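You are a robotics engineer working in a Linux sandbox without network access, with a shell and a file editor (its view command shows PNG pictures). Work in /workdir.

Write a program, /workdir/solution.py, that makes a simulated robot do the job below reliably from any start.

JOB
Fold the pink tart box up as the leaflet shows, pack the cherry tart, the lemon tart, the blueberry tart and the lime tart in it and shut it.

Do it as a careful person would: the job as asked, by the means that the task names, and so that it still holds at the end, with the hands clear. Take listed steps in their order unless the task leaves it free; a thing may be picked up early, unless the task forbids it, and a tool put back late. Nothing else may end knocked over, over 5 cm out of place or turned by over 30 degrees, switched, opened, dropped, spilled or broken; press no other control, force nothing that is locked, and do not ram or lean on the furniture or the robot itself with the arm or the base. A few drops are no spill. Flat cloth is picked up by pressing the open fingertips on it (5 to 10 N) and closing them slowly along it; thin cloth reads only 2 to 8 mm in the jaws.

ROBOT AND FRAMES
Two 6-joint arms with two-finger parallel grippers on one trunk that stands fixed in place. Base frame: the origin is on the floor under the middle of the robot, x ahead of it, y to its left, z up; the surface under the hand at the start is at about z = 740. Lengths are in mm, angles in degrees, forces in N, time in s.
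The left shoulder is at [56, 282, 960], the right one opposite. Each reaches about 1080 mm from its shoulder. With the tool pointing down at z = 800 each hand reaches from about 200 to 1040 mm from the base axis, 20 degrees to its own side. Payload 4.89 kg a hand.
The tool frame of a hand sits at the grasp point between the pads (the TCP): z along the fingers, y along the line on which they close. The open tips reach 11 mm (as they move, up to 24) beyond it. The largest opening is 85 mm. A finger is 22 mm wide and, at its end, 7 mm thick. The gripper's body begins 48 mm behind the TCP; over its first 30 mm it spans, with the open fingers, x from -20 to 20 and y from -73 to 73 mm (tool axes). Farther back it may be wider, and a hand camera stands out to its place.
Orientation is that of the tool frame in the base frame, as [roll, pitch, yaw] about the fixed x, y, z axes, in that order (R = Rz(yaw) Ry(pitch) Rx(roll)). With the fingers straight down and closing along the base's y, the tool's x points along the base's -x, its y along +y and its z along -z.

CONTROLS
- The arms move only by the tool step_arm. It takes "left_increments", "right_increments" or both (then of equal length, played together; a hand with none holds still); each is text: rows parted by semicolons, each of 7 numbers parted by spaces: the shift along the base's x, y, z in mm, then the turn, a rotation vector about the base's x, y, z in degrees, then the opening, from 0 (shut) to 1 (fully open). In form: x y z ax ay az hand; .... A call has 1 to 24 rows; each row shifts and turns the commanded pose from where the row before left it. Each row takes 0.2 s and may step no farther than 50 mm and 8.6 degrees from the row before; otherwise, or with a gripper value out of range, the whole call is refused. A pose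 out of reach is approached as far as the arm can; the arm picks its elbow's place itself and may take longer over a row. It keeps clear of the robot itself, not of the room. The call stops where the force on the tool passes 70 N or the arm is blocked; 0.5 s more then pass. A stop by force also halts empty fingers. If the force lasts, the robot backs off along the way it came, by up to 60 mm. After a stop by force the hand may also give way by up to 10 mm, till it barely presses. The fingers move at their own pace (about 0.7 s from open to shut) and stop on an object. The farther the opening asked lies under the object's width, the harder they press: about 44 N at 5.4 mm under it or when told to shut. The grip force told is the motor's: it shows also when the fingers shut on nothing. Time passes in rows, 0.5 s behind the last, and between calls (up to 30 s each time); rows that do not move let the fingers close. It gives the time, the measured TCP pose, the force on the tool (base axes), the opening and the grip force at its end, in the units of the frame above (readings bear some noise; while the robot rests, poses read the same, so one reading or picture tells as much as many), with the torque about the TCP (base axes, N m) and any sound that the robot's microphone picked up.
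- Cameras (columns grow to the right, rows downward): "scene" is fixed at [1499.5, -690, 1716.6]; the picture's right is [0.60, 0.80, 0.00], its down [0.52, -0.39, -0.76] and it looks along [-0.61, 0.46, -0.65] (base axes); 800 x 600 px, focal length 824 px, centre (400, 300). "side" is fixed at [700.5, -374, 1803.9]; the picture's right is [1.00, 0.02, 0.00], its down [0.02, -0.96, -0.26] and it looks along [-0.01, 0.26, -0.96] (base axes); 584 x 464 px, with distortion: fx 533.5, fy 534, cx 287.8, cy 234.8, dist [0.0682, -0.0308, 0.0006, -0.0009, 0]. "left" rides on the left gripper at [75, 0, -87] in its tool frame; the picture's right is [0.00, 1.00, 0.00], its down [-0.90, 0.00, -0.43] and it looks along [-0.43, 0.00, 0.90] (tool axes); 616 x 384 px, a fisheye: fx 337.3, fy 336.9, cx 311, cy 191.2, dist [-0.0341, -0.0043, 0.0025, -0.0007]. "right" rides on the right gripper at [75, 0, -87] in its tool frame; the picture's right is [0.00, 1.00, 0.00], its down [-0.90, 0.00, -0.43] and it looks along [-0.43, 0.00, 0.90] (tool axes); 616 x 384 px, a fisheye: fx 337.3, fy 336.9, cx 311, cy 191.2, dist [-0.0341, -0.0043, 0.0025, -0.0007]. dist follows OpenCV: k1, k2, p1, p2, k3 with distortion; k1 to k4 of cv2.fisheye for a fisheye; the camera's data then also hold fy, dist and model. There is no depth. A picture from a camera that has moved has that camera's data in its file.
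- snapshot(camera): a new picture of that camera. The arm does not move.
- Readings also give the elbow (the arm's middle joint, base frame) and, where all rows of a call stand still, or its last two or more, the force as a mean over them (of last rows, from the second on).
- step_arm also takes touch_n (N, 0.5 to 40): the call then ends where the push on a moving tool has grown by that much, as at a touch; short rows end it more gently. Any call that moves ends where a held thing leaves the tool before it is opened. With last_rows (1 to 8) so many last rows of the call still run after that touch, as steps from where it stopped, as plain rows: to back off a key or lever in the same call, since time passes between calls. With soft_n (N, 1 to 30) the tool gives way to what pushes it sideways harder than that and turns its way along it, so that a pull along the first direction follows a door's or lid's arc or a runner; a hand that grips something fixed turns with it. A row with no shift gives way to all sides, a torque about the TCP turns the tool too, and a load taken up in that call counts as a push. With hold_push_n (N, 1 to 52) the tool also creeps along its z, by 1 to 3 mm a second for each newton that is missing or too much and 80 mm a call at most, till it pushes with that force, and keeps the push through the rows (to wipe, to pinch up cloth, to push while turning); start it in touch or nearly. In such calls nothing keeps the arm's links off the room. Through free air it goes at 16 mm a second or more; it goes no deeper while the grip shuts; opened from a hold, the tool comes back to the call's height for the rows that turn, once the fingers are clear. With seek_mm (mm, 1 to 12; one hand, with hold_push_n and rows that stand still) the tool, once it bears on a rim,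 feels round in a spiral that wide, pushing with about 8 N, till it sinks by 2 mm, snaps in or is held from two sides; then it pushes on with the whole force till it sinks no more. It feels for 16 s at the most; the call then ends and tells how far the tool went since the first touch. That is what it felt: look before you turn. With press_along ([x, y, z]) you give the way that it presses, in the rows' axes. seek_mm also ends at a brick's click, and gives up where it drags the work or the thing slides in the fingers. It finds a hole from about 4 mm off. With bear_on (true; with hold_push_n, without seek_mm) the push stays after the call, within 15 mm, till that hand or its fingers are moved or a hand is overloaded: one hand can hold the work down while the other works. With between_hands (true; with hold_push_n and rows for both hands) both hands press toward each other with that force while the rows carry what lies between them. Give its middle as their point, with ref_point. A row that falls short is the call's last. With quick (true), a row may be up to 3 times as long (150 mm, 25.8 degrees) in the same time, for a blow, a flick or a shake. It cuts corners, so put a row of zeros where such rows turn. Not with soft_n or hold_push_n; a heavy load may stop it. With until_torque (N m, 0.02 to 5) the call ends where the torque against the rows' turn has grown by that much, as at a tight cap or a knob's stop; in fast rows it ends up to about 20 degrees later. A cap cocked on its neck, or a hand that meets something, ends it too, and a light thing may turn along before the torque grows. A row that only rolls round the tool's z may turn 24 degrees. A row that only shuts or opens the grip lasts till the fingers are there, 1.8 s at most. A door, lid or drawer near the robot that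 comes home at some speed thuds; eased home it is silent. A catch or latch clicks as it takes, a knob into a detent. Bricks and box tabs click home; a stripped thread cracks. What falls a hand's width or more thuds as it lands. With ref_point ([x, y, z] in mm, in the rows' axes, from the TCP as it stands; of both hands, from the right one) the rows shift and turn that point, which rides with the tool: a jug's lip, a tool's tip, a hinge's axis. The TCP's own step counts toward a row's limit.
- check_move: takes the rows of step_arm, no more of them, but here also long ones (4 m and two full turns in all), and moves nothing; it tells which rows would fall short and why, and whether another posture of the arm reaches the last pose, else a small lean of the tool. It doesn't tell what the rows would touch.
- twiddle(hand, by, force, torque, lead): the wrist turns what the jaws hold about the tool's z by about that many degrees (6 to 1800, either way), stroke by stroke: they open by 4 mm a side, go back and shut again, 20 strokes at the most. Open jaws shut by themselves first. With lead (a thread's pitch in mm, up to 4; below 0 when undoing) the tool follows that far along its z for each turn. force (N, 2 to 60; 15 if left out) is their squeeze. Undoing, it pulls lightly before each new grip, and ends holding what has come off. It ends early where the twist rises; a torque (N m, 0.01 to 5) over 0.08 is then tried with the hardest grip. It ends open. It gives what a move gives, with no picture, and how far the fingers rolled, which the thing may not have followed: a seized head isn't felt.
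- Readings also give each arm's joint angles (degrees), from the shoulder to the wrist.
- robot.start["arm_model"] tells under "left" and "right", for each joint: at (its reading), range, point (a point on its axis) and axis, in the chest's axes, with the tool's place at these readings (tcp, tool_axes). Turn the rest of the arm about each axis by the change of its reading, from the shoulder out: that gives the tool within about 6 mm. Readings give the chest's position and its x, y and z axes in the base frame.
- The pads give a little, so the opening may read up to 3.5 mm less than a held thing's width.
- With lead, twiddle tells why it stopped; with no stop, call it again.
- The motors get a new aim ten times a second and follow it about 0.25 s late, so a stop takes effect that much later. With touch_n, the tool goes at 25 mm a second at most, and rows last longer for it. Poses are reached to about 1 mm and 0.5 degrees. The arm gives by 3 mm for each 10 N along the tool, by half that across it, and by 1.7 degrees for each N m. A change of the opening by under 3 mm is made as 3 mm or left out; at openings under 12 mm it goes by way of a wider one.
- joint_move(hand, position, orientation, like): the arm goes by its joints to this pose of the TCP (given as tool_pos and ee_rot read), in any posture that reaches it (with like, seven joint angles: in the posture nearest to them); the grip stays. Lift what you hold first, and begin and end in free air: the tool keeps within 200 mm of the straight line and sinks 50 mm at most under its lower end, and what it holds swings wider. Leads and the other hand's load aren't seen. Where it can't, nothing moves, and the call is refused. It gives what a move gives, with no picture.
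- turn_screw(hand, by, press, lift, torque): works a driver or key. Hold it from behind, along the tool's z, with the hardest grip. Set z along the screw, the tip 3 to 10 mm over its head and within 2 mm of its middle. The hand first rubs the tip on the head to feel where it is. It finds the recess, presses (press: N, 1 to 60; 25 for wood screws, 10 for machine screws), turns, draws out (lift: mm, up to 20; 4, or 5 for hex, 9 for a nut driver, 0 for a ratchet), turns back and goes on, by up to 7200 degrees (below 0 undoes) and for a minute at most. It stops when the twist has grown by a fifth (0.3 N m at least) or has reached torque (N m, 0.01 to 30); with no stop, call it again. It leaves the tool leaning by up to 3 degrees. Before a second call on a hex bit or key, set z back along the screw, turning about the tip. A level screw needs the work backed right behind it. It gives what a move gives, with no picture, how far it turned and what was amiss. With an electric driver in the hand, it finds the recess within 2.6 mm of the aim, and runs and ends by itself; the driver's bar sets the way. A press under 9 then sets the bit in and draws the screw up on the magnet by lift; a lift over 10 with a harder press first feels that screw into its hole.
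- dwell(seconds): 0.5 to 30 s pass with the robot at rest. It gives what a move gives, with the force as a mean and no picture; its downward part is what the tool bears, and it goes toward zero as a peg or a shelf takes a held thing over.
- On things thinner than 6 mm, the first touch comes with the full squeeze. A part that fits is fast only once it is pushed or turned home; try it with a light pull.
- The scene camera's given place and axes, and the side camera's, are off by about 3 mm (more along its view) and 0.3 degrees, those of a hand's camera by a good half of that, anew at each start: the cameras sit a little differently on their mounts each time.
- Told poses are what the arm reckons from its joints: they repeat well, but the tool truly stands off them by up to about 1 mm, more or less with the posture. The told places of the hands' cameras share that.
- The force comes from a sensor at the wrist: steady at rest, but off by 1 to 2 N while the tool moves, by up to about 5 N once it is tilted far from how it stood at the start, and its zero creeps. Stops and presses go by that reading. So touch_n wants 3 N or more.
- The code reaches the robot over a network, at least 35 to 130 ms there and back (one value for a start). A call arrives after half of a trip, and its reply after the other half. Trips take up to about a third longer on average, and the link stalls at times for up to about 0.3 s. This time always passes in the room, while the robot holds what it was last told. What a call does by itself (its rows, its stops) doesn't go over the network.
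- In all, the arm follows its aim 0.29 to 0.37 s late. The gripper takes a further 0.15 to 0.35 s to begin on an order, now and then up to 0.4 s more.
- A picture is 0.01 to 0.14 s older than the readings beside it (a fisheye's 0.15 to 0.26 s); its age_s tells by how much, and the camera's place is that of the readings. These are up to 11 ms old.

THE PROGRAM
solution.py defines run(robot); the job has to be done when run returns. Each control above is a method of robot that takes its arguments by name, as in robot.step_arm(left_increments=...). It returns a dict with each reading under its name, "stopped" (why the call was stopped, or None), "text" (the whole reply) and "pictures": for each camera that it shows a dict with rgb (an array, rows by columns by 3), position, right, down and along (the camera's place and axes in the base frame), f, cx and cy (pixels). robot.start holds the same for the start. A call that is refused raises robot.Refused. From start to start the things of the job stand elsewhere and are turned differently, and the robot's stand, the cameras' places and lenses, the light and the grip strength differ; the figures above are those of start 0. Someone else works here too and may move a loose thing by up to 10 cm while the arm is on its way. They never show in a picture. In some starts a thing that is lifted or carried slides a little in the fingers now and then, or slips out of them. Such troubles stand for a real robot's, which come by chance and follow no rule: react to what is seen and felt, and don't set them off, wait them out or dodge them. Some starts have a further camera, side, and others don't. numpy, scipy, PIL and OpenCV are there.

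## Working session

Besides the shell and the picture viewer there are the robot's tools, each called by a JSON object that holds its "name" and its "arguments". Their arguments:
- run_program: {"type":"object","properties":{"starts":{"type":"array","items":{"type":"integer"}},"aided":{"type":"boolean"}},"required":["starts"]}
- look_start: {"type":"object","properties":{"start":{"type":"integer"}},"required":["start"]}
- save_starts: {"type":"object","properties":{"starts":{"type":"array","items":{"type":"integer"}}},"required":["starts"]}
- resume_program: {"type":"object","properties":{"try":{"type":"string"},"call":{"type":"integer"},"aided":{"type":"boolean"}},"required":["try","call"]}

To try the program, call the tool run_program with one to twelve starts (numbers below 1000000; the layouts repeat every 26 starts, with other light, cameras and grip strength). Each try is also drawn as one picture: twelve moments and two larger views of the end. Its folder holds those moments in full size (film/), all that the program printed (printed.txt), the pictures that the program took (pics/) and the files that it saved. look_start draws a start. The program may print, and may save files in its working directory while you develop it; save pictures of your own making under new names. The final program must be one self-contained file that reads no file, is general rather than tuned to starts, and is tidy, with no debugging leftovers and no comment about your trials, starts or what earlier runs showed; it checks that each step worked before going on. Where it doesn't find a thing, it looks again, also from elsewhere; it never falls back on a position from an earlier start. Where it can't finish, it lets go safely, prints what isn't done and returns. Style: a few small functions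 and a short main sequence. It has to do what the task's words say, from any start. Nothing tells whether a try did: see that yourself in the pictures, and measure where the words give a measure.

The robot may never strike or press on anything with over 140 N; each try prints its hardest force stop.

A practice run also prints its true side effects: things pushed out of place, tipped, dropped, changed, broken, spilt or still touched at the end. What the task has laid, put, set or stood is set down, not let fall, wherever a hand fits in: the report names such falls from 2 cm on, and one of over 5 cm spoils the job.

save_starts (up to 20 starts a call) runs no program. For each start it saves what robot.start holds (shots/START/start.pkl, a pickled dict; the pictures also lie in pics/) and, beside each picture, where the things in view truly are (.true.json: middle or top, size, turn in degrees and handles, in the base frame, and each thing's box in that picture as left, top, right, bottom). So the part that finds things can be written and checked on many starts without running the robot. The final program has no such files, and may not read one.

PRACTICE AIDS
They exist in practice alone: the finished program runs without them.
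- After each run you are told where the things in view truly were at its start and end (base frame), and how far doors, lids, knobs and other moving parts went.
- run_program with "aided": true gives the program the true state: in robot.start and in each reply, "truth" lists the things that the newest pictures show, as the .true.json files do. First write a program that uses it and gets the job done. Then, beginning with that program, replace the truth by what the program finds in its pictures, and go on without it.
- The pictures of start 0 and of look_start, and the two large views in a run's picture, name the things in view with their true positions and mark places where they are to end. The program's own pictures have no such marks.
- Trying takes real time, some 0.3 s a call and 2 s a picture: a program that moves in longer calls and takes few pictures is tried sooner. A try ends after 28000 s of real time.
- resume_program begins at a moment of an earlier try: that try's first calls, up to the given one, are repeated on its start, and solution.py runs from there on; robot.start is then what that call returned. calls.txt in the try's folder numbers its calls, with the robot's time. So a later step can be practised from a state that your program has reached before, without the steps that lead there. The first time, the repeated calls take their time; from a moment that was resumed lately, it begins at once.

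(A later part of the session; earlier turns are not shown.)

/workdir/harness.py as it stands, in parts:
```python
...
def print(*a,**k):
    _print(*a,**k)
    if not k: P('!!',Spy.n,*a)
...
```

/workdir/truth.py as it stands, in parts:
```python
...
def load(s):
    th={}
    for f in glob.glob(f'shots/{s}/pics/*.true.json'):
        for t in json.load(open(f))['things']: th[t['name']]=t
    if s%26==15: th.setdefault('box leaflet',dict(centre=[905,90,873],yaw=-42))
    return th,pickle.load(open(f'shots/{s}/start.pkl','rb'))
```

{"name": "run_program", "arguments": {"starts": [26,28,31,41,48], "aided": true}}

```text
start 26: the program ran to its end; ended at 1315 s after 617 calls; force stops 0; side effects: none; picture: runs/061_start26/film.png
truly, at the start (base frame, mm): pink tart box middle [637.0, 1.0, 741.0], turned -105.0 degrees; cherry tart middle [314.0, -185.0, 750.0], turned 106.0 degrees; pink tart box inside top [639.0, 0.0, 743.0], turned -105.0 degrees; lemon tart middle [431.0, -176.0, 750.0], turned -176.0 degrees; blueberry tart middle [1084.0, 146.0, 750.0], turned -41.0 degrees; lime tart middle [950.0, 133.0, 750.0], turned 46.0 degrees; box leaflet middle [665.0, 276.0, 873.0], turned -2.0 degrees; pink tart box left front ear middle [556.0, 133.0, 741.0], turned to -0.0 degrees (shut 90.0, open 0.0); pink tart box left side middle [665.0, 104.0, 741.0], turned to -0.0 degrees (shut 90.0, open 0.0); pink tart box wall top middle [501.0, 37.0, 741.0], turned to -0.0 degrees (shut 90.0, open 0.0); pink tart box front wall middle [529.0, 30.0, 741.0], turned to -0.0 degrees (shut 90.0, open 0.0); pink tart box inner wall middle [473.0, 45.0, 741.0], turned to -0.0 degrees (shut 90.0, open 0.0); pink tart box left back ear middle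 [773.0, 75.0, 741.0], turned to 0.0 degrees (shut 90.0, open 0.0); pink tart box right back ear middle [717.0, -131.0, 741.0], turned to 0.0 degrees (shut 90.0, open 0.0); pink tart box right side middle [609.0, -103.0, 741.0], turned to -0.0 degrees (shut 90.0, open 0.0); pink tart box right lid wing middle [827.0, -150.0, 741.0], turned to 0.0 degrees (shut 90.0, open 0.0)
truly, at the end (base frame, mm): pink tart box middle [523.0, -79.0, 741.0], turned -98.0 degrees; cherry tart middle [487.0, -106.0, 753.0], turned -169.0 degrees; pink tart box inside top [525.0, -79.0, 743.0], turned -98.0 degrees; lemon tart middle [552.0, -117.0, 753.0], turned 103.0 degrees; blueberry tart middle [561.0, -50.0, 753.0], turned -53.0 degrees; lime tart middle [497.0, -41.0, 753.0], turned -40.0 degrees
truly, parts that move: pink tart box left front ear turns from 90 (shut) to 0 (open) degrees: -0 at the start, -19 to 146.7 on the way, 89.6 at the end; pink tart box left side turns from 90 (shut) to 0 (open) degrees: -0 at the start, -0 to 143.7 on the way, 89.5 at the end; pink tart box wall top turns from 90 (shut) to 0 (open) degrees: -0 at the start, -0 to 98 on the way, 86.7 at the end; pink tart box front wall turns from 90 (shut) to 0 (open) degrees: -0 at the start, -0 to 95.3 on the way, 89.5 at the end; pink tart box inner wall turns from 90 (shut) to 0 (open) degrees: -0 at the start, -0 to 109.1 on the way, 92.5 at the end; pink tart box left back ear turns from 90 (shut) to 0 (open) degrees: 0 at the start, -18.9 to 172 on the way, 89.8 at the end; pink tart box right back ear turns from 90 (shut) to 0 (open) degrees: 0 at the start, -18.8 to 172 on the way, 89.8 at the end; pink tart box right side turns from 90 (shut) to 0 (open) degrees: -0 at the start, -0 to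 143.6 on the way, 89.5 at the end
fold_wing: the fingers slid off the right wing
fold_wing: the fingers slid off the left wing
fold_wing: the fingers slid off the left wing

start 28: the program ran to its end; ended at 888 s after 402 calls; force stops 0; side effects: none; picture: runs/061_start28/film.png
truly, at the start (base frame, mm): pink tart box middle [592.0, 70.0, 741.0], turned -107.0 degrees; cherry tart middle [319.0, -51.0, 750.0], turned -27.0 degrees; pink tart box inside top [593.0, 69.0, 743.0], turned -107.0 degrees; lemon tart middle [338.0, 148.0, 750.0], turned 166.0 degrees; blueberry tart middle [1049.0, 67.0, 750.0], turned 10.0 degrees; lime tart middle [955.0, -98.0, 750.0], turned 75.0 degrees; pink tart box left front ear middle [516.0, 205.0, 741.0], turned to -0.0 degrees (shut 90.0, open 0.0); box leaflet middle [717.0, 309.0, 873.0], turned -5.0 degrees; pink tart box wall top middle [457.0, 112.0, 741.0], turned to -0.0 degrees (shut 90.0, open 0.0); pink tart box left side middle [623.0, 172.0, 741.0], turned to -0.0 degrees (shut 90.0, open 0.0); pink tart box inner wall middle [430.0, 120.0, 741.0], turned to -0.0 degrees (shut 90.0, open 0.0); pink tart box front wall middle [484.0, 103.0, 741.0], turned to -0.0 degrees (shut 90.0, open 0.0); pink tart box right back ear middle [666.0, -66.0, 741.0], turned to 0.0 degrees (shut 90.0, open 0.0); pink tart box right side middle [560.0, -33.0, 741.0], turned to -0.0 degrees (shut 90.0, open 0.0); pink tart box right lid wing middle [775.0, -89.0, 741.0], turned to 0.0 degrees (shut 90.0, open 0.0); pink tart box right front ear middle [452.0, 1.0, 741.0], turned to -0.0 degrees (shut 90.0, open 0.0)
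truly, at the end (base frame, mm): pink tart box middle [528.0, -64.0, 741.0], turned -99.0 degrees; cherry tart middle [375.0, 231.0, 750.0], turned -15.0 degrees; pink tart box inside top [529.0, -64.0, 743.0], turned -99.0 degrees; lemon tart middle [313.0, 171.0, 750.0], turned 168.0 degrees; blueberry tart middle [1049.0, 67.0, 750.0], turned 10.0 degrees; lime tart middle [466.0, 156.0, 750.0], turned 111.0 degrees
truly, parts that move: pink tart box left front ear turns from 90 (shut) to 0 (open) degrees: -0 at the start, -17.6 to 148.2 on the way, 89.6 at the end; pink tart box wall top turns from 90 (shut) to 0 (open) degrees: -0 at the start, -0 to 98.1 on the way, 89.6 at the end; pink tart box left side turns from 90 (shut) to 0 (open) degrees: -0 at the start, -0 to 143.1 on the way, 89.1 at the end; pink tart box inner wall turns from 90 (shut) to 0 (open) degrees: -0 at the start, -0 to 109.3 on the way, 89.6 at the end; pink tart box front wall turns from 90 (shut) to 0 (open) degrees: -0 at the start, -0 to 95.2 on the way, 89.4 at the end; pink tart box right back ear turns from 90 (shut) to 0 (open) degrees: 0 at the start, -20.1 to 172 on the way, 90.4 at the end; pink tart box right side turns from 90 (shut) to 0 (open) degrees: -0 at the start, -0 to 144.2 on the way, 89.2 at the end; pink tart box right lid wing turns from 90 (shut) to 0 (open) degrees: 0 at the start, 0 to 172 on the way, 91.1 at the end
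stage_tarts: there is no tart in the jaws
fold_wing: the fingers slid off the left wing
pack: no room to grip the tart
pack: no room to grip the tart
pack: no room to grip the tart
pack: no room to grip the tart
Not done: pack, pack, pack, pack, shut

start 31: the program ran to its end; ended at 161 s after 103 calls; force stops 0; side effects: none; picture: runs/061_start31/film.png
truly, at the start (base frame, mm): pink tart box middle [701.0, 146.0, 741.0], turned -68.0 degrees; cherry tart middle [384.0, 10.0, 750.0], turned 21.0 degrees; pink tart box inside top [702.0, 146.0, 743.0], turned -68.0 degrees; lemon tart middle [301.0, 205.0, 750.0], turned -130.0 degrees; blueberry tart middle [994.0, -18.0, 750.0], turned 160.0 degrees; lime tart middle [1085.0, 153.0, 750.0], turned 54.0 degrees; box leaflet middle [605.0, 405.0, 873.0], turned 2.0 degrees; pink tart box left front ear middle [556.0, 203.0, 741.0], turned to -0.0 degrees (shut 90.0, open 0.0); pink tart box left side middle [661.0, 245.0, 741.0], turned to -0.0 degrees (shut 90.0, open 0.0); pink tart box front wall middle [597.0, 104.0, 741.0], turned to -0.0 degrees (shut 90.0, open 0.0); pink tart box wall top middle [570.0, 93.0, 741.0], turned to -0.0 degrees (shut 90.0, open 0.0); pink tart box inner wall middle [543.0, 82.0, 741.0], turned to -0.0 degrees (shut 90.0, open 0.0); pink tart box left back ear middle [764.0, 287.0, 741.0], turned to 0.0 degrees (shut 90.0, open 0.0); pink tart box right front ear middle [637.0, 4.0, 741.0], turned to -0.0 degrees (shut 90.0, open 0.0); pink tart box back wall middle [805.0, 188.0, 741.0], turned to -0.0 degrees (shut 90.0, open 0.0); pink tart box right side middle [741.0, 46.0, 741.0], turned to -0.0 degrees (shut 90.0, open 0.0)
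truly, at the end (base frame, mm): pink tart box middle [701.0, 146.0, 741.0], turned -68.0 degrees; cherry tart middle [418.0, 230.0, 750.0], turned 27.0 degrees; pink tart box inside top [702.0, 146.0, 743.0], turned -68.0 degrees; lemon tart middle [301.0, 205.0, 750.0], turned -130.0 degrees; blueberry tart middle [298.0, 294.0, 750.0], turned -151.0 degrees; lime tart middle [1085.0, 153.0, 750.0], turned 54.0 degrees; pink tart box left front ear middle [556.0, 203.0, 741.0], turned to -0.0 degrees (shut 90.0, open 0.0); box leaflet middle [605.0, 405.0, 873.0], turned 2.0 degrees; pink tart box inner wall middle [543.0, 82.0, 741.0], turned to -0.0 degrees (shut 90.0, open 0.0); pink tart box wall top middle [570.0, 93.0, 741.0], turned to -0.0 degrees (shut 90.0, open 0.0); pink tart box front wall middle [597.0, 104.0, 741.0], turned to -0.0 degrees (shut 90.0, open 0.0); pink tart box left side middle [661.0, 245.0, 741.0], turned to -0.0 degrees (shut 90.0, open 0.0)
truly, parts that move: pink tart box left front ear turns from 90 (shut) to 0 (open) degrees: -0 at the start, -0 to -0 on the way, -0 at the end; pink tart box left side turns from 90 (shut) to 0 (open) degrees: -0 at the start, -0 to -0 on the way, -0 at the end; pink tart box front wall turns from 90 (shut) to 0 (open) degrees: -0 at the start, -0 to -0 on the way, -0 at the end; pink tart box wall top turns from 90 (shut) to 0 (open) degrees: -0 at the start, -0 to -0 on the way, -0 at the end; pink tart box inner wall turns from 90 (shut) to 0 (open) degrees: -0 at the start, -0 to -0 on the way, -0 at the end; pink tart box left back ear turns from 90 (shut) to 0 (open) degrees: 0 at the start, 0 to 0 on the way, 0 at the end; pink tart box right front ear turns from 90 (shut) to 0 (open)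 degrees: -0 at the start, -0 to -0 on the way, -0 at the end; pink tart box back wall turns from 90 (shut) to 0 (open) degrees: -0 at the start, -0 to -0 on the way, -0 at the end
stage_tarts: there is no tart in the jaws
stage_tarts: there is no tart in the jaws
move_leaflet: the right arm is out of reach
move_leaflet: the right arm is out of reach
move_leaflet: the right arm is out of reach
move_leaflet: the right arm is out of reach
move_leaflet: the right arm is out of reach
move_leaflet: the right arm is out of reach
move_leaflet: the right arm is out of reach
move_leaflet: the right arm is out of reach
stage_tarts: no room to grip the tart
move_leaflet: the right arm is out of reach
move_leaflet: the right arm is out of reach
move_leaflet: the right arm is out of reach
move_leaflet: the right arm is out of reach
move_leaflet: the right arm is out of reach
move_leaflet: the right arm is out of reach
move_leaflet: the right arm is out of reach
move_leaflet: the right arm is out of reach
stage_tarts: no room to grip the tart
park: the right arm is out of reach
park: the right arm is out of reach
park: the right arm is out of reach
park: the right arm is out of reach
Not done: stage_tarts, fold_side, haul, true_up, stage_tarts, fold_side, fold_side, fold_ears, fold_ears, fold_front, fold_wing, fold_wing, fold_flap, raise_back, pack, pack, pack, pack, shut

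start 41: the program ran to its end; ended at 1009 s after 470 calls; force stops 0; side effects: none; picture: runs/061_start41/film.png
truly, at the start (base frame, mm): pink tart box middle [680.0, -91.0, 741.0], turned -128.0 degrees; cherry tart middle [487.0, 77.0, 750.0], turned 129.0 degrees; pink tart box inside top [681.0, -92.0, 743.0], turned -128.0 degrees; lemon tart middle [621.0, 244.0, 750.0], turned 86.0 degrees; blueberry tart middle [921.0, -463.0, 750.0], turned 45.0 degrees; lime tart middle [1071.0, -441.0, 750.0], turned -42.0 degrees; pink tart box left front ear middle [657.0, 63.0, 741.0], turned to -0.0 degrees (shut 90.0, open 0.0); pink tart box inner wall middle [546.0, 14.0, 741.0], turned to -0.0 degrees (shut 90.0, open 0.0); pink tart box wall top middle [568.0, -4.0, 741.0], turned to -0.0 degrees (shut 90.0, open 0.0); pink tart box left side middle [746.0, -6.0, 741.0], turned to -0.0 degrees (shut 90.0, open 0.0); pink tart box front wall middle [591.0, -21.0, 741.0], turned to -0.0 degrees (shut 90.0, open 0.0); pink tart box right back ear middle [702.0, -244.0, 741.0], turned to 0.0 degrees (shut 90.0, open 0.0); pink tart box right lid wing middle [796.0, -304.0, 741.0], turned to 0.0 degrees (shut 90.0, open 0.0); pink tart box right side middle [614.0, -175.0, 741.0], turned to -0.0 degrees (shut 90.0, open 0.0); box leaflet middle [975.0, 43.0, 873.0], turned -43.0 degrees; pink tart box left back ear middle [834.0, -75.0, 741.0], turned to 0.0 degrees (shut 90.0, open 0.0)
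truly, at the end (base frame, mm): pink tart box middle [555.0, -11.0, 741.0], turned -123.0 degrees; cherry tart middle [512.0, -20.0, 753.0], turned 72.0 degrees; pink tart box inside top [556.0, -12.0, 743.0], turned -123.0 degrees; lemon tart middle [565.0, -50.0, 753.0], turned 139.0 degrees; blueberry tart middle [602.0, -1.0, 753.0], turned 57.0 degrees; lime tart middle [546.0, 38.0, 753.0], turned 63.0 degrees
truly, parts that move: pink tart box left front ear turns from 90 (shut) to 0 (open) degrees: -0 at the start, -17 to 150.1 on the way, 89.6 at the end; pink tart box inner wall turns from 90 (shut) to 0 (open) degrees: -0 at the start, -0 to 109.5 on the way, 95.9 at the end; pink tart box wall top turns from 90 (shut) to 0 (open) degrees: -0 at the start, -0 to 98.2 on the way, 83.2 at the end; pink tart box left side turns from 90 (shut) to 0 (open) degrees: -0 at the start, -0 to 142.8 on the way, 89.5 at the end; pink tart box front wall turns from 90 (shut) to 0 (open) degrees: -0 at the start, -0 to 95.3 on the way, 89.5 at the end; pink tart box right back ear turns from 90 (shut) to 0 (open) degrees: 0 at the start, -17.9 to 172 on the way, 89.6 at the end; pink tart box right lid wing turns from 90 (shut) to 0 (open) degrees: 0 at the start, 0 to 172 on the way, 90.4 at the end; pink tart box right side turns from 90 (shut) to 0 (open) degrees: -0 at the start, -0 to 143.2 on the way, 89.5 at the end
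fold_side: the fingers slid off the left side

start 48: the program ran to its end; ended at 50 s after 26 calls; force stops 0; side effects: none; picture: runs/061_start48/film.png
truly, at the start (base frame, mm): pink tart box middle [652.0, -120.0, 741.0], turned 115.0 degrees; cherry tart middle [264.0, -224.0, 750.0], turned 120.0 degrees; pink tart box inside top [650.0, -121.0, 743.0], turned 115.0 degrees; lemon tart middle [366.0, 91.0, 750.0], turned 16.0 degrees; blueberry tart middle [929.0, -236.0, 750.0], turned -158.0 degrees; lime tart middle [1058.0, -125.0, 750.0], turned 85.0 degrees; box leaflet middle [692.0, 170.0, 873.0], turned 2.0 degrees; pink tart box right side middle [607.0, -23.0, 741.0], turned to -0.0 degrees (shut 90.0, open 0.0); pink tart box left lid wing middle [490.0, -301.0, 741.0], turned to 0.0 degrees (shut 90.0, open 0.0); pink tart box left back ear middle [595.0, -264.0, 741.0], turned to 0.0 degrees (shut 90.0, open 0.0); pink tart box right back ear middle [506.0, -70.0, 741.0], turned to 0.0 degrees (shut 90.0, open 0.0); pink tart box right front ear middle [709.0, 24.0, 741.0], turned to -0.0 degrees (shut 90.0, open 0.0); pink tart box left side middle [696.0, -218.0, 741.0], turned to -0.0 degrees (shut 90.0, open 0.0); pink tart box lid middle [452.0, -212.0, 741.0], turned to 0.0 degrees (shut 90.0, open 0.0); pink tart box back wall middle [550.0, -167.0, 741.0], turned to -0.0 degrees (shut 90.0, open 0.0); pink tart box front wall middle [754.0, -74.0, 741.0], turned to -0.0 degrees (shut 90.0, open 0.0)
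truly, at the end (base frame, mm): pink tart box middle [652.0, -120.0, 741.0], turned 115.0 degrees; cherry tart middle [264.0, -224.0, 750.0], turned 120.0 degrees; pink tart box inside top [650.0, -121.0, 743.0], turned 115.0 degrees; lemon tart middle [366.0, 91.0, 750.0], turned 16.0 degrees; blueberry tart middle [929.0, -236.0, 750.0], turned -158.0 degrees; lime tart middle [1058.0, -125.0, 750.0], turned 85.0 degrees; pink tart box left lid wing middle [490.0, -301.0, 741.0], turned to 0.0 degrees (shut 90.0, open 0.0)
truly, parts that move: pink tart box right side turns from 90 (shut) to 0 (open) degrees: -0 at the start, -0 to -0 on the way, -0 at the end; pink tart box left lid wing turns from 90 (shut) to 0 (open) degrees: 0 at the start, 0 to 0 on the way, 0 at the end; pink tart box left back ear turns from 90 (shut) to 0 (open) degrees: 0 at the start, 0 to 0 on the way, 0 at the end; pink tart box right back ear turns from 90 (shut) to 0 (open) degrees: 0 at the start, 0 to 0 on the way, 0 at the end; pink tart box right front ear turns from 90 (shut) to 0 (open) degrees: -0 at the start, -0 to -0 on the way, -0 at the end; pink tart box left side turns from 90 (shut) to 0 (open) degrees: -0 at the start, -0 to -0 on the way, -0 at the end; pink tart box lid turns from 90 (shut) to 0 (open) degrees: 0 at the start, 0 to 0 on the way, 0 at the end; pink tart box back wall turns from 90 (shut) to 0 (open) degrees: -0 at the start, -0 to -0 on the way, -0 at the end
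stage_tarts: no room to grip the tart
stage_tarts: no room to hand the tart over
stage_tarts: no room to hand the tart over
stage_tarts: no room to hand the tart over
Not done: stage_tarts, fold_side, haul, true_up, stage_tarts, fold_side, fold_side, fold_ears, fold_ears, fold_front, fold_wing, fold_wing, fold_flap, raise_back, pack, pack, pack, pack, shut
```

```bash
cd /workdir; ./L 14 '^hold\|^edge\|^confirm\|^hover\|^==\|^packed\|click\|^calls'
```

```text
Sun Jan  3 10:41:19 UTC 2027
/workdir/runs/061_start26
leaflet (668.1 185.6 -4.59) 0.12 (665 276 873) -2
leaflet (692.2 -15.03 -24.78) 0.14 (733 71 875) -26
leaflet (692.5 -15.28 -24.72) 0.13 (733 71 875) -26
leaflet (667.6 192.9 -2.16) 0.12 (666 279 873) -1
!! 346 fold_wing: the fingers slid off the right wing
!! 394 fold_wing: the fingers slid off the left wing
!! 415 fold_wing: the fingers slid off the left wing
shut (-1 -1 -0.88 -1) (-0.67 0.77)
/workdir/runs/061_start28
28 carry r[362.2 16.1 19.0] w49/0.0 F[0 -0 -0] stopped in row 6 (right hand): the held thing left the tool; the commanded pose is now the measured one
!! 28 stage_tarts: there is no tart in the jaws
146 carry r[465.2 155.2 5.5] w51/2.0 F[1 1 2] stopped in row 10 (right hand): the held thing left the tool; the commanded pose is now the measured one
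!! 313 fold_wing: the fingers slid off the left wing
!! 392 pack: no room to grip the tart
!! 395 pack: no room to grip the tart
!! 398 pack: no room to grip the tart
!! 401 pack: no room to grip the tart
!! 402 Not done: pack, pack, pack, pack, shut
/workdir/runs/061_start31
98 travel r[299.2 298.6 125.9] w85/0.0 F[0 -1 -1] right hand out of reach, approached as far as the arm can: row 1 (row 1: the arm would meet the other arm; short by 39.0 mm and 0.0 degrees)
!! 98 move_leaflet: the right arm is out of reach
99 travel r[299.2 298.6 125.9] w85/0.0 F[0 -1 -1] right hand out of reach, approached as far as the arm can: row 1 (row 1: the arm would meet the other arm; short by 39.0 mm and 0.0 degrees)
!! 99 move_leaflet: the right arm is out of reach
!! 99 stage_tarts: no room to grip the tart
100 travel r[299.2 298.6 125.9] w85/0.0 F[0 -1 -1] right hand out of reach, approached as far as the arm can: row 1 (row 1: the arm would meet the other arm; short by 39.0 mm and 0.0 degrees)
!! 100 park: the right arm is out of reach
101 travel r[299.2 298.6 125.9] w85/0.1 F[0 -2 -1] right hand out of reach, approached as far as the arm can: row 1 (row 1: the arm would meet the other arm; short by 39.0 mm and 0.0 degrees)
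!! 101 park: the right arm is out of reach
102 travel r[299.2 298.6 125.9] w85/0.0 F[0 -2 -1] right hand out of reach, approached as far as the arm can: row 1 (row 1: the arm would meet the other arm; short by 39.0 mm and 0.0 degrees)
!! 102 park: the right arm is out of reach
103 travel r[299.2 298.6 125.9] w85/0.1 F[0 -2 -1] right hand out of reach, approached as far as the arm can: row 1 (row 1: the arm would meet the other arm; short by 39.0 mm and 0.0 degrees)
!! 103 park: the right arm is out of reach
!! 103 Not done: stage_tarts, fold_side, haul, true_up, stage_tarts, fold_side, fold_side, fold_ears, fold_ears, fold_front, fold_wing, fold_wing, fold_flap, raise_back, pack, pack, pack, pack, shut
/workdir/runs/061_start41
!! 117 fold_side: the fingers slid off the left side
shut (-1 -1 -0.99 -1) (0.04 1.99)
/workdir/runs/061_start48
!! 24 stage_tarts: no room to grip the tart
!! 24 stage_tarts: no room to hand the tart over
!! 24 stage_tarts: no room to hand the tart over
!! 24 stage_tarts: no room to hand the tart over
!! 26 Not done: stage_tarts, fold_side, haul, true_up, stage_tarts, fold_side, fold_side, fold_ears, fold_ears, fold_front, fold_wing, fold_wing, fold_flap, raise_back, pack, pack, pack, pack, shut
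```

```bash
cd /workdir; grep "^hover\|^== [015] \|!!" runs/061_start28/log.txt | cut -c1-170 | head -32; echo; cut -c1-170 runs/061_start48/log.txt | head -5; echo; cut -c1-200 runs/061_start31/log.txt | head -22; echo; grep "^edge\|slid" runs/061_start26/log.txt runs/061_start41/log.txt runs/061_start28/log.txt | cut -c15-17,26-100 | tr '\n' ';'
```

```text
== 0 survey from 0 t=18
hover cherry (0 0) 100 che:(-0.1 1.9) (-1 2 0)
hover cherry (0 0) 26 che:(-0.1 2.9) (0 1 0)
!! 28 stage_tarts: there is no tart in the jaws
hover cherry (0 0) 100 che:(-1.8 1.1) (-39 -55 0)
hover cherry (0 0) 100 che:(-0.8 2.1) (1 1 0)
hover cherry (0 0) 26 che:(-0.8 3.1) (0 1 0)
hover lemon (0 0) 100 blu:(-674.1 166.9) lem:(-1.1 0.9) (-1 -3 0)
hover lemon (0 0) 26  (0 0 0)
hover lemon (0 0) 100 lem:(-1.1 0.9) blu:(-674.1 166.9) (0 0 0)
hover lemon (0 0) 26  (0 0 0)
hover lemon (0 0) 100 lem:(-1.1 0.9) blu:(-674.1 166.9) (0 0 0)
hover lemon (0 0) 26 lem:(-2.1 2.9) (-1 2 0)
== 1 stage_tarts from 13 t=133
hover lime (0 15) 100 lim:(-2.1 -0.1) (-8 0 0)
hover lime (0 15) 26 lim:(-0.1 0.9) (2 1 0)
== 5 stage_tarts from 130 t=267
!! 313 fold_wing: the fingers slid off the left wing
!! 392 pack: no room to grip the tart
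!! 395 pack: no room to grip the tart
!! 398 pack: no room to grip the tart
!! 401 pack: no room to grip the tart
!! 402 Not done: pack, pack, pack, pack, shut

== 0 survey from 0 t=31
hover blueberry (115 15) 100 che:(-0.1 -0.1) (0 0 0)
!! 24 stage_tarts: no room to grip the tart
!! 24 stage_tarts: no room to hand the tart over
!! 24 stage_tarts: no room to hand the tart over

== 0 survey from 0 t=18
hover cherry (0 0) 100 che:(-1.7 3.2) (-2 2 0)
hover cherry (0 0) 26 che:(-0.7 4.2) (1 1 0)
!! 29 stage_tarts: there is no tart in the jaws
hover cherry (0 0) 100  (0 0 0)
hover cherry (0 0) 190  (0 0 0)
hover cherry (0 0) 100 che:(-0.1 0.4) lem:(0.9 2.4) (-1 2 0)
hover cherry (0 0) 26 che:(-2.1 2.4) lem:(2.9 3.4) (-2 2 0)
!! 61 stage_tarts: there is no tart in the jaws
hover blueberry (0 25) 100 blu:(0.5 3.1) (4 1 0)
hover blueberry (0 35) 26 blu:(2.5 4.1) (2 1 0)
84 travel r[299.3 298.6 122.2] w73/0.1 F[-0 -2 -1] right hand out of reach, approached as far as the arm can: row 1 (row 1: the arm would meet the other arm; short by 15.0 mm and 0.0 degrees)
!! 84 move_leaflet: the right arm is out of reach
85 travel r[299.2 298.7 124.2] w85/0.0 F[-0 -1 -1] right hand out of reach, approached as far as the arm can: row 1 (row 1: the arm would meet the other arm; short by 38.0 mm and 0.0 degrees)
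!! 85 move_leaflet: the right arm is out of reach
86 travel r[299.3 298.6 126.0] w85/0.1 F[0 -1 -1] right hand out of reach, approached as far as the arm can: row 1 (row 1: the arm would meet the other arm; short by 37.0 mm and 0.0 degrees)
!! 86 move_leaflet: the right arm is out of reach
87 travel r[299.2 298.6 125.8] w85/0.1 F[0 -2 -1] right hand out of reach, approached as far as the arm can: row 1 (row 1: the arm would meet the other arm; short by 39.0 mm and 0.0 degrees)
!! 87 move_leaflet: the right arm is out of reach
88 travel r[299.2 298.6 125.9] w85/0.0 F[0 -1 -1] right hand out of reach, approached as far as the arm can: row 1 (row 1: the arm would meet the other arm; short by 39.0 mm and 0.0 degrees)
!! 88 move_leaflet: the right arm is out of reach
89 travel r[299.2 298.6 125.9] w85/0.2 F[0 -2 -1] right hand out of reach, approached as far as the arm can: row 1 (row 1: the arm would meet the other arm; short by 39.0 mm and 0.0 degrees)

26/edge 2.1 floor 0.2 over -120;26/edge 0.8 floor 0.5 over -297;26/edge -2.1 floor 0.3 over -90;26/edge 0.1 floor 0.3 over -16;26/!! 346 fold_wing: the fingers slid off the right wing;26/edge 0.1 floor 0.1 over -16;26/edge -0.8 floor 0.6 over -256;26/!! 394 fold_wing: the fingers slid off the left wing;26/edge -0.7 floor 0.6 over -256;26/!! 415 fold_wing: the fingers slid off the left wing;26/edge -1.2 floor 0.6 over -255;26/edge 0.2 floor 0.3 over -117;41/edge 1.7 floor -0.1 over -25;41/edge 0.7 floor 0.6 over -183;41/!! 117 fold_side: the fingers slid off the left side;41/edge -2.5 floor 0.7 over -182;41/edge -0.2 floor 0.7 over -182;41/edge -1 floor 0.2 over -17;41/edge -0.2 floor 0 over -52;41/edge -0.3 floor 0.9 over -288;41/edge -0.5 floor -0.2 over -197;28/edge 3.3 floor 0.1 over -133;28/edge 0.3 floor 0.4 over -253;28/edge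 -1.1 floor 0.3 over -92;28/edge -1.7 floor -2 over 32;28/edge 0.9 floor 0.1 over -208;28/!! 313 fold_wing: the fingers slid off the left wing;28/edge 0.8 floor 0.1 over -208;28/edge 0.4 floor -0.1 over -68;
```

```bash
cd /workdir && python3 - <<'E'
from dry import *
def pics(d): return pickle.load(open('runs/'+d+'/pics.pkl','rb'))
for d,k in (('061_start28',12),('061_start48',9),('061_start31',16)):
    print(d,[(p[0],p[2][:3]) for p in pics(d)[:k]])
for p in pics('061_start31')[:20]: print(p[0],p[4]['cherry tart']['centre'],end=';')
A=pics('061_start28'); B=pics('061_start48')
ims=[p[3]['rgb'][...,::-1] for p in (A[10],A[11],B[-1],B[3])]
cv2.imwrite('v.png',np.vstack([np.hstack(ims[:2]),np.hstack(ims[2:])]))
print(pickle.loads(pickle.load(open('runs/061_start48/state.pkl','rb'))[1])[2]['tarts'])
E
```

```text
061_start28 [(4, 'sur'), (5, 'sur'), (6, 'sur'), (10, 'loo'), (13, 'loo'), (16, 'hov'), (19, 'hov'), (34, 'hov'), (38, 'hov'), (41, 'hov'), (57, 'hov'), (60, 'hov')]
061_start48 [(4, 'sur'), (5, 'sur'), (6, 'sur'), (10, 'loo'), (13, 'loo'), (15, 'loo'), (18, 'loo'), (21, 'loo'), (24, 'hov')]
061_start31 [(4, 'sur'), (5, 'sur'), (6, 'sur'), (10, 'loo'), (13, 'loo'), (16, 'hov'), (19, 'hov'), (35, 'hov'), (39, 'hov'), (42, 'loo'), (45, 'loo'), (48, 'hov'), (51, 'hov'), (67, 'hov'), (70, 'hov')]
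4 [384.0, 10.0, 750.0];5 [384.0, 10.0, 750.0];6 [384.0, 10.0, 750.0];10 [384.0, 10.0, 750.0];13 [384.0, 10.0, 750.0];16 [384.0, 10.0, 750.0];19 [384.0, 10.0, 750.0];35 [418.0, 231.0, 750.0];39 [418.0, 231.0, 750.0];42 [418.0, 231.0, 750.0];45 [418.0, 231.0, 750.0];48 [418.0, 231.0, 750.0];51 [418.0, 231.0, 750.0];67 [418.0, 230.0, 750.0];70 [418.0, 230.0, 750.0];{'cherry': array([ 930.98072242, -233.80270568,    0.        ]), 'lemon': array([365.36764019,  93.42480113,   0.        ]), 'blueberry': array([ 263.92984165, -223.07205698,    0.        ]), 'lime': array([1056.44906276, -123.18550828,    0.        ])}
```

View /workdir/v.png

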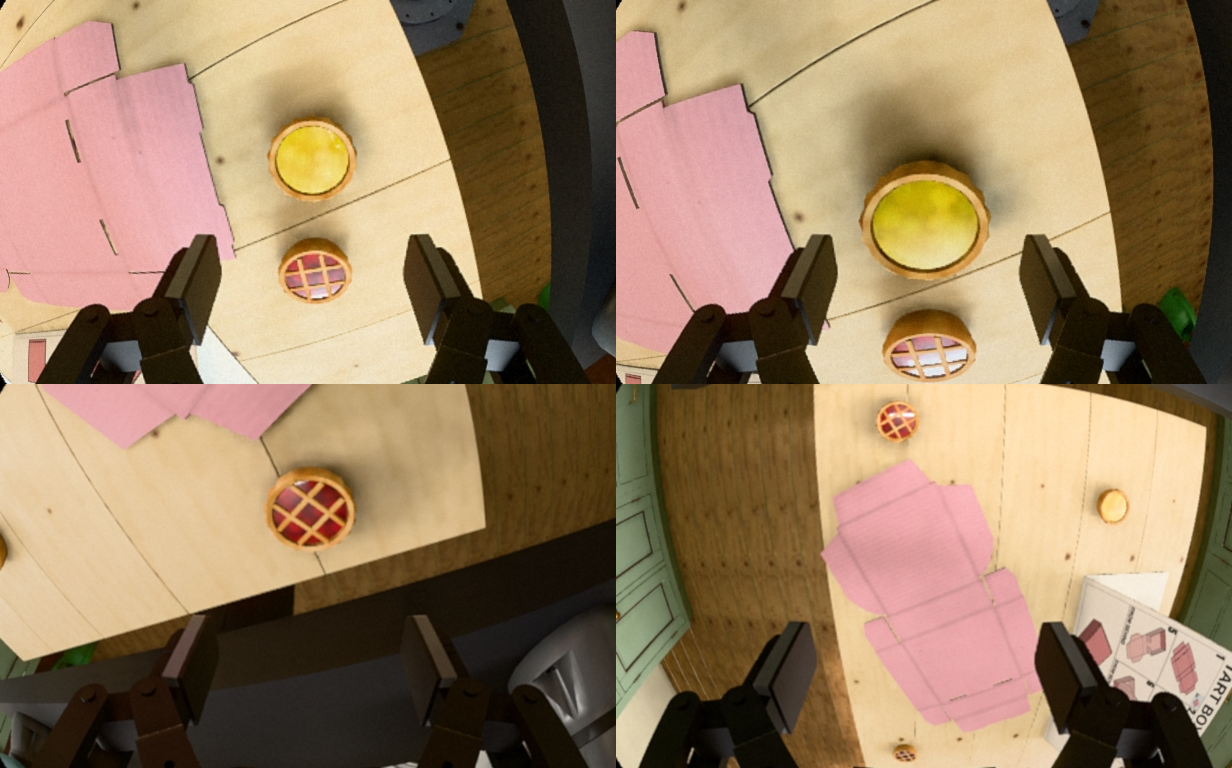

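```bash
cd /workdir && wc -l src/*.py && cat src/a_*.py src/b_*.py
```

```text
  138 src/a_geometry.py
   92 src/b_vision.py
  120 src/c_arms.py
  145 src/d_plan.py
  127 src/e_rig.py
  121 src/f_find.py
  111 src/g_tarts.py
  282 src/h_fold.py
   39 src/i_main.py
 1175 total
"""Fold the pink tart box, pack the four tarts in it and shut it.

A thing's pose is (x, y, heading). Its own frame has u along the heading, v to the left and z up
from the table. The box's frame lies in the middle of its floor, with u toward the lid.
"""
import contextlib
import itertools

import cv2
import numpy as np
from scipy.spatial import KDTree
from scipy.spatial.transform import Rotation

TABLE_Z = 740.0
LEFT, RIGHT = 1, -1
HAND = {LEFT: "left", RIGHT: "right"}
WORLD = np.zeros(3)


class Failed(Exception):
    """A step could not be done."""


class Slipped(Failed):
    """A move ended because the jaws seemed to lose what they held."""


# ---------------------------------------------------------------- geometry

def vec(*values):
    return np.array(values, float)


def sin(degrees):
    return np.sin(np.radians(degrees))


def cos(degrees):
    return np.cos(np.radians(degrees))


def norm(vectors):
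    return np.linalg.norm(vectors, axis=-1)


def wrap(degrees):
    return (degrees + 180) % 360 - 180


def grid(*axes):
    return np.array(list(itertools.product(*axes)), float)


def to_world(pose, points):
    """Points of a thing's frame in the world's. Poses and points broadcast."""
    (x, y, heading), (u, v, z) = (np.moveaxis(np.asarray(a, float), -1, 0) for a in (pose, points))
    c, s = cos(heading), sin(heading)
    return np.stack(np.broadcast_arrays(x + c * u - s * v, y + s * u + c * v, z), -1)


def to_local(pose, points):
    return to_world(pose * vec(0, 0, -1), points - pose * vec(1, 1, 0))


def outline(corners, z=0.0, spacing=14):
    """Points along a convex polygon's edges, and the same points moved 1 mm outward."""
    corners, rows = np.array(corners, float), []
    for a, b in zip(corners, np.roll(corners, -1, 0)):
        count = max(1, round(norm(b - a) / spacing))
        out = vec(b[1] - a[1], a[0] - b[0]) / norm(b - a)
        out *= np.sign(out @ (a - corners.mean(0)))
        rows += [[[*p, z], [*p + out, z]] for p in a + np.outer(np.arange(count) + 0.5, b - a) / count]
    return np.array(rows)


def ring(radius, centre=(0, 0), count=12):
    angles = np.arange(count) * 360 / count
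    return np.c_[cos(angles), sin(angles)] * radius + centre


# ---------------------------------------------------------------- the things

CARD, WALL, LID = 3.0, 50.8, 162.5
SIDE_V, EAR_U, FRONT_U, BACK_U, WING_V = 81.3, 83.3, -86.8, 87.0, 76.7
FLAP_U = BACK_U + WALL + LID


def strip(u0, half0, u1, half1):
    return [(u0, -half0), (u1, -half1), (u1, half1), (u0, half0)]


# name: (parent, a point of the crease, the way from the crease to the free edge, corners)
PANELS = {
    "front": (None, (FRONT_U, 0), (-1, 0), strip(FRONT_U, 83, -140, 83)),
    "inner wall": ("front", (-140, 0), (-1, 0), strip(-140, 78, -194, 78)),
    "back": (None, (BACK_U, 0), (1, 0), strip(BACK_U, 83, BACK_U + WALL, 83)),
    "lid": ("back", (BACK_U + WALL, 0), (1, 0), strip(BACK_U + WALL, 78, FLAP_U, 78)),
    "flap": ("lid", (FLAP_U, 0), (1, 0), strip(FLAP_U, 72, 345, 61)),
}
for _side, _name in HAND.items():
    PANELS[f"{_name} side"] = (None, (0, _side * SIDE_V), (0, _side), vec(1, _side) * [
        (-EAR_U, SIDE_V), (EAR_U, SIDE_V), (EAR_U, 133), (-EAR_U, 133)])
    PANELS[f"{_name} wing"] = ("lid", (215, _side * WING_V), (0, _side), vec(1, _side) * [
        (144, 78), (155, 98), (190, 121), (279, 121), (295, 78)])
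    for _end, _where in ((-1, "front"), (1, "back")):
        PANELS[f"{_name} {_where} ear"] = (f"{_name} side", (_end * EAR_U, 0), (_end, 0), vec(_end, _side) * [
            (EAR_U, 85), (142, 85), (142, 122), (122, 132), (EAR_U, 132)])


def panel_edges(name, folds):
    """A panel's outline in the box's frame, with the creases bent by the angles in folds."""
    edges = outline(PANELS[name][3], CARD).reshape(-1, 3)
    while name:
        parent, (u, v), (du, dv), _ = PANELS[name]
        crease = vec(u, v, CARD / 2)
        edges = crease + Rotation.from_rotvec(vec(dv, -du, 0) * folds.get(name, 0), degrees=True).apply(edges - crease)
        name = parent
    return edges.reshape(-1, 2, 3)


def box_edges(folds):
    return np.concatenate([panel_edges(name, folds) for name in PANELS])


# The leaflet's frame lies in the middle of its foot. The board leans toward +v.
BOARD_HALF, BOARD_LENGTH, BOARD_UP = 210, 305, vec(0, 0.495, 0.869)
LEAFLET_BASE = (-BOARD_HALF, 0), (BOARD_HALF, 200)
DRAWINGS = [ring(29, (u, up), 8) for u in (-150, -50, 50, 151) for up in (140, 225)] + [
    [(69, 12), (133, 12), (133, 82), (69, 82)], [(-146, 45), (-94, 14), (-54, 52), (-105, 87)]]
LEAFLET_EDGES = np.concatenate([outline(d) for d in DRAWINGS])[..., :2] @ [(1, 0, 0), BOARD_UP]

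# The table's frame lies in its near right corner.
TABLE_EDGES = np.array([e for e in outline([(0, 0), (900, 0), (900, 500), (0, 500)], spacing=25) if min(e[0, :2]) == 0])

TART_RADIUS = 27.5
TART_RINGS = np.array([[(*p, z) for p in ring(r, count=16)] for r, z in ((7, 18), (13, 18), (18, 18), (25, 18), (30, 18), (43, 9))])
CRUST = (0.87, 0.72, 0.5)  # colours are relative to the table's
FILLINGS = {"cherry": (0.82, 0.55, 0.45), "lemon": (1.03, 0.98, 0.55), "blueberry": (0.7, 0.6, 0.65), "lime": (0.8, 1.05, 0.55)}


# ---------------------------------------------------------------- seeing

class View:
    """A picture, with its colours taken relative to the table's."""

    def __init__(self, picture):
        self.camera = picture
        rgb = cv2.GaussianBlur(picture["rgb"].astype(np.float32), (0, 0), 0.8)
        r, g, b = cv2.split(rgb)
        magenta = (r + b - 2 * g) / (r + g + b + 30)
        lit = r > 0.7 * np.percentile(r, 97)
        wood = lit & (magenta < np.percentile(magenta[lit], 8) + 0.015)
        self.colour = rgb / np.median(rgb[wood], axis=0)
        bright = np.clip((self.colour[..., 0] - 0.58) * 8, -1, 1)
        visible = np.clip((self.colour[..., 0] - 0.2) * 8, 0, 1)
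        pink = np.clip((magenta - np.median(magenta[wood]) - 0.065) * 25, -1, 1)
        warm = np.log(np.sqrt(self.colour[..., 0] + 0.1) / (self.colour[..., 2] + 0.3))
        crust = np.clip((warm - cv2.GaussianBlur(warm, (0, 0), 6)) * 25, -1, 1)
        self.layers = {"pink": pink * visible, "bright": bright, "crust": crust * visible, "colour": self.colour}

    def project(self, points):
        c = self.camera
        rays = (points + vec(0, 0, TABLE_Z) - c["position"]) @ np.transpose([c["right"], c["down"], c["along"]])
        x, y, z = np.moveaxis(rays, -1, 0)
        x, y, k = x / np.maximum(z, 1), y / np.maximum(z, 1), c.get("dist")
        r2 = x * x + y * y + 1e-12
        if c.get("model") == "fisheye":
            angle = np.arctan(np.sqrt(r2))
            scale = angle * np.polyval([*k[::-1], 1], angle ** 2) / np.sqrt(r2)
            x, y = x * scale, y * scale
        elif k is not None:
            scale = np.polyval([k[4], k[1], k[0], 1], np.minimum(r2, 1))
            x, y = x * scale, y * scale
        return c["f"] * x + c["cx"] - 0.5, c.get("fy", c["f"]) * y + c["cy"] - 0.5

    def sample(self, layer, points):
        """A layer's values at a table (rows by columns) of world points; 0 outside the picture."""
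        return cv2.remap(self.layers[layer], *np.float32(self.project(points)), cv2.INTER_LINEAR)


def contrast(views, layer, edges, poses, reach):
    """For each pose, how clearly the layer is set inside the edges and clear outside them."""
    step = (edges[:, 1] - edges[:, 0]) * reach
    inside, outside = (to_world(poses[:, None], edges[:, 0] + k * step) for k in (-1, 1))
    return np.mean([np.minimum(v.sample(layer, inside), -v.sample(layer, outside)).clip(0) for v in views], (0, 2))


def fit(views, layer, edges, poses, step):
    """Narrow a grid of poses, step mm apart, down to the one that fits best; gives it and its score."""
    around = grid(*[(-1, 0, 1)] * 3) * vec(1, 1, 0.25)
    while True:
        scores = contrast(views, layer, edges, poses, max(step, 1.2))
        if step < 0.4:
            pose = poses[scores.argmax()]
            return pose, max(contrast([view], layer, edges, pose[None], 2.5)[0] for view in views)
        step /= 2
        best = poses[np.argsort(-scores)[:40 if step > 2 else 4]]
        poses = np.unique((best[:, None] + around * step).reshape(-1, 3), axis=0)


def poses_around(pose, span_u, span_v, span_heading, step):
    offsets = grid(*(np.arange(-(s // k), s // k + 1) * k for s, k in ((span_u, step), (span_v, step), (span_heading, step / 4))))
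    return to_world(pose, offsets) + vec(0, 0, pose[2])


def likeness(view, spots, names):
    """How like the named tarts each spot looks: a filling, a crust, and a pale or pink ground round it."""
    points = spots[:, None] + TART_RINGS.reshape(-1, 3)
    colours = view.sample("colour", points).reshape(len(spots), -1, 16, 3)
    pink, crust = (view.sample(layer, points).reshape(len(spots), -1, 16) for layer in ("pink", "crust"))
    colours[:, -1][pink[:, -1] > 0] = 1
    colours /= np.median(colours[:, -1, :, 0], 1).clip(0.5)[:, None, None, None]
    quarters = colours[:, :3].reshape(-1, 3, 4, 4, 3).mean((1, 3))
    rim = 0.3 * (crust[:, 3] - crust[:, 4]) - 0.5 * pink[:, 3].clip(0)
    unlike = lambda seen, colour: norm((seen - colour) @ (np.eye(3) - 0.17)).mean(1)  # hue counts more than shade
    ground = (1 - colours[:, -1].min(2)).clip(0.15, 0.6).mean(1)
    return [rim.mean(1) - unlike(colours[:, 3], CRUST) - ground - 1.5 * unlike(quarters, FILLINGS[n]) for n in names]


def tarts_in(views, spots, names):
    """Those of the named tarts that are seen at any of the spots."""
    scores, found = np.array([likeness(view, spots, names) for view in views]), {}
    while scores.max() > -0.6:
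        view, name, spot = np.unravel_index(scores.argmax(), scores.shape)
        near = spots[spot] + grid(range(-6, 7), range(-6, 7), [0])
        fine = likeness(views[view], near, names)[name]
        if fine.max() > -0.4:
            found[names[name]] = near[fine.argmax()]
        scores[:, name] = scores[..., norm(spots - spots[spot]) < 45] = -1
    return found
```

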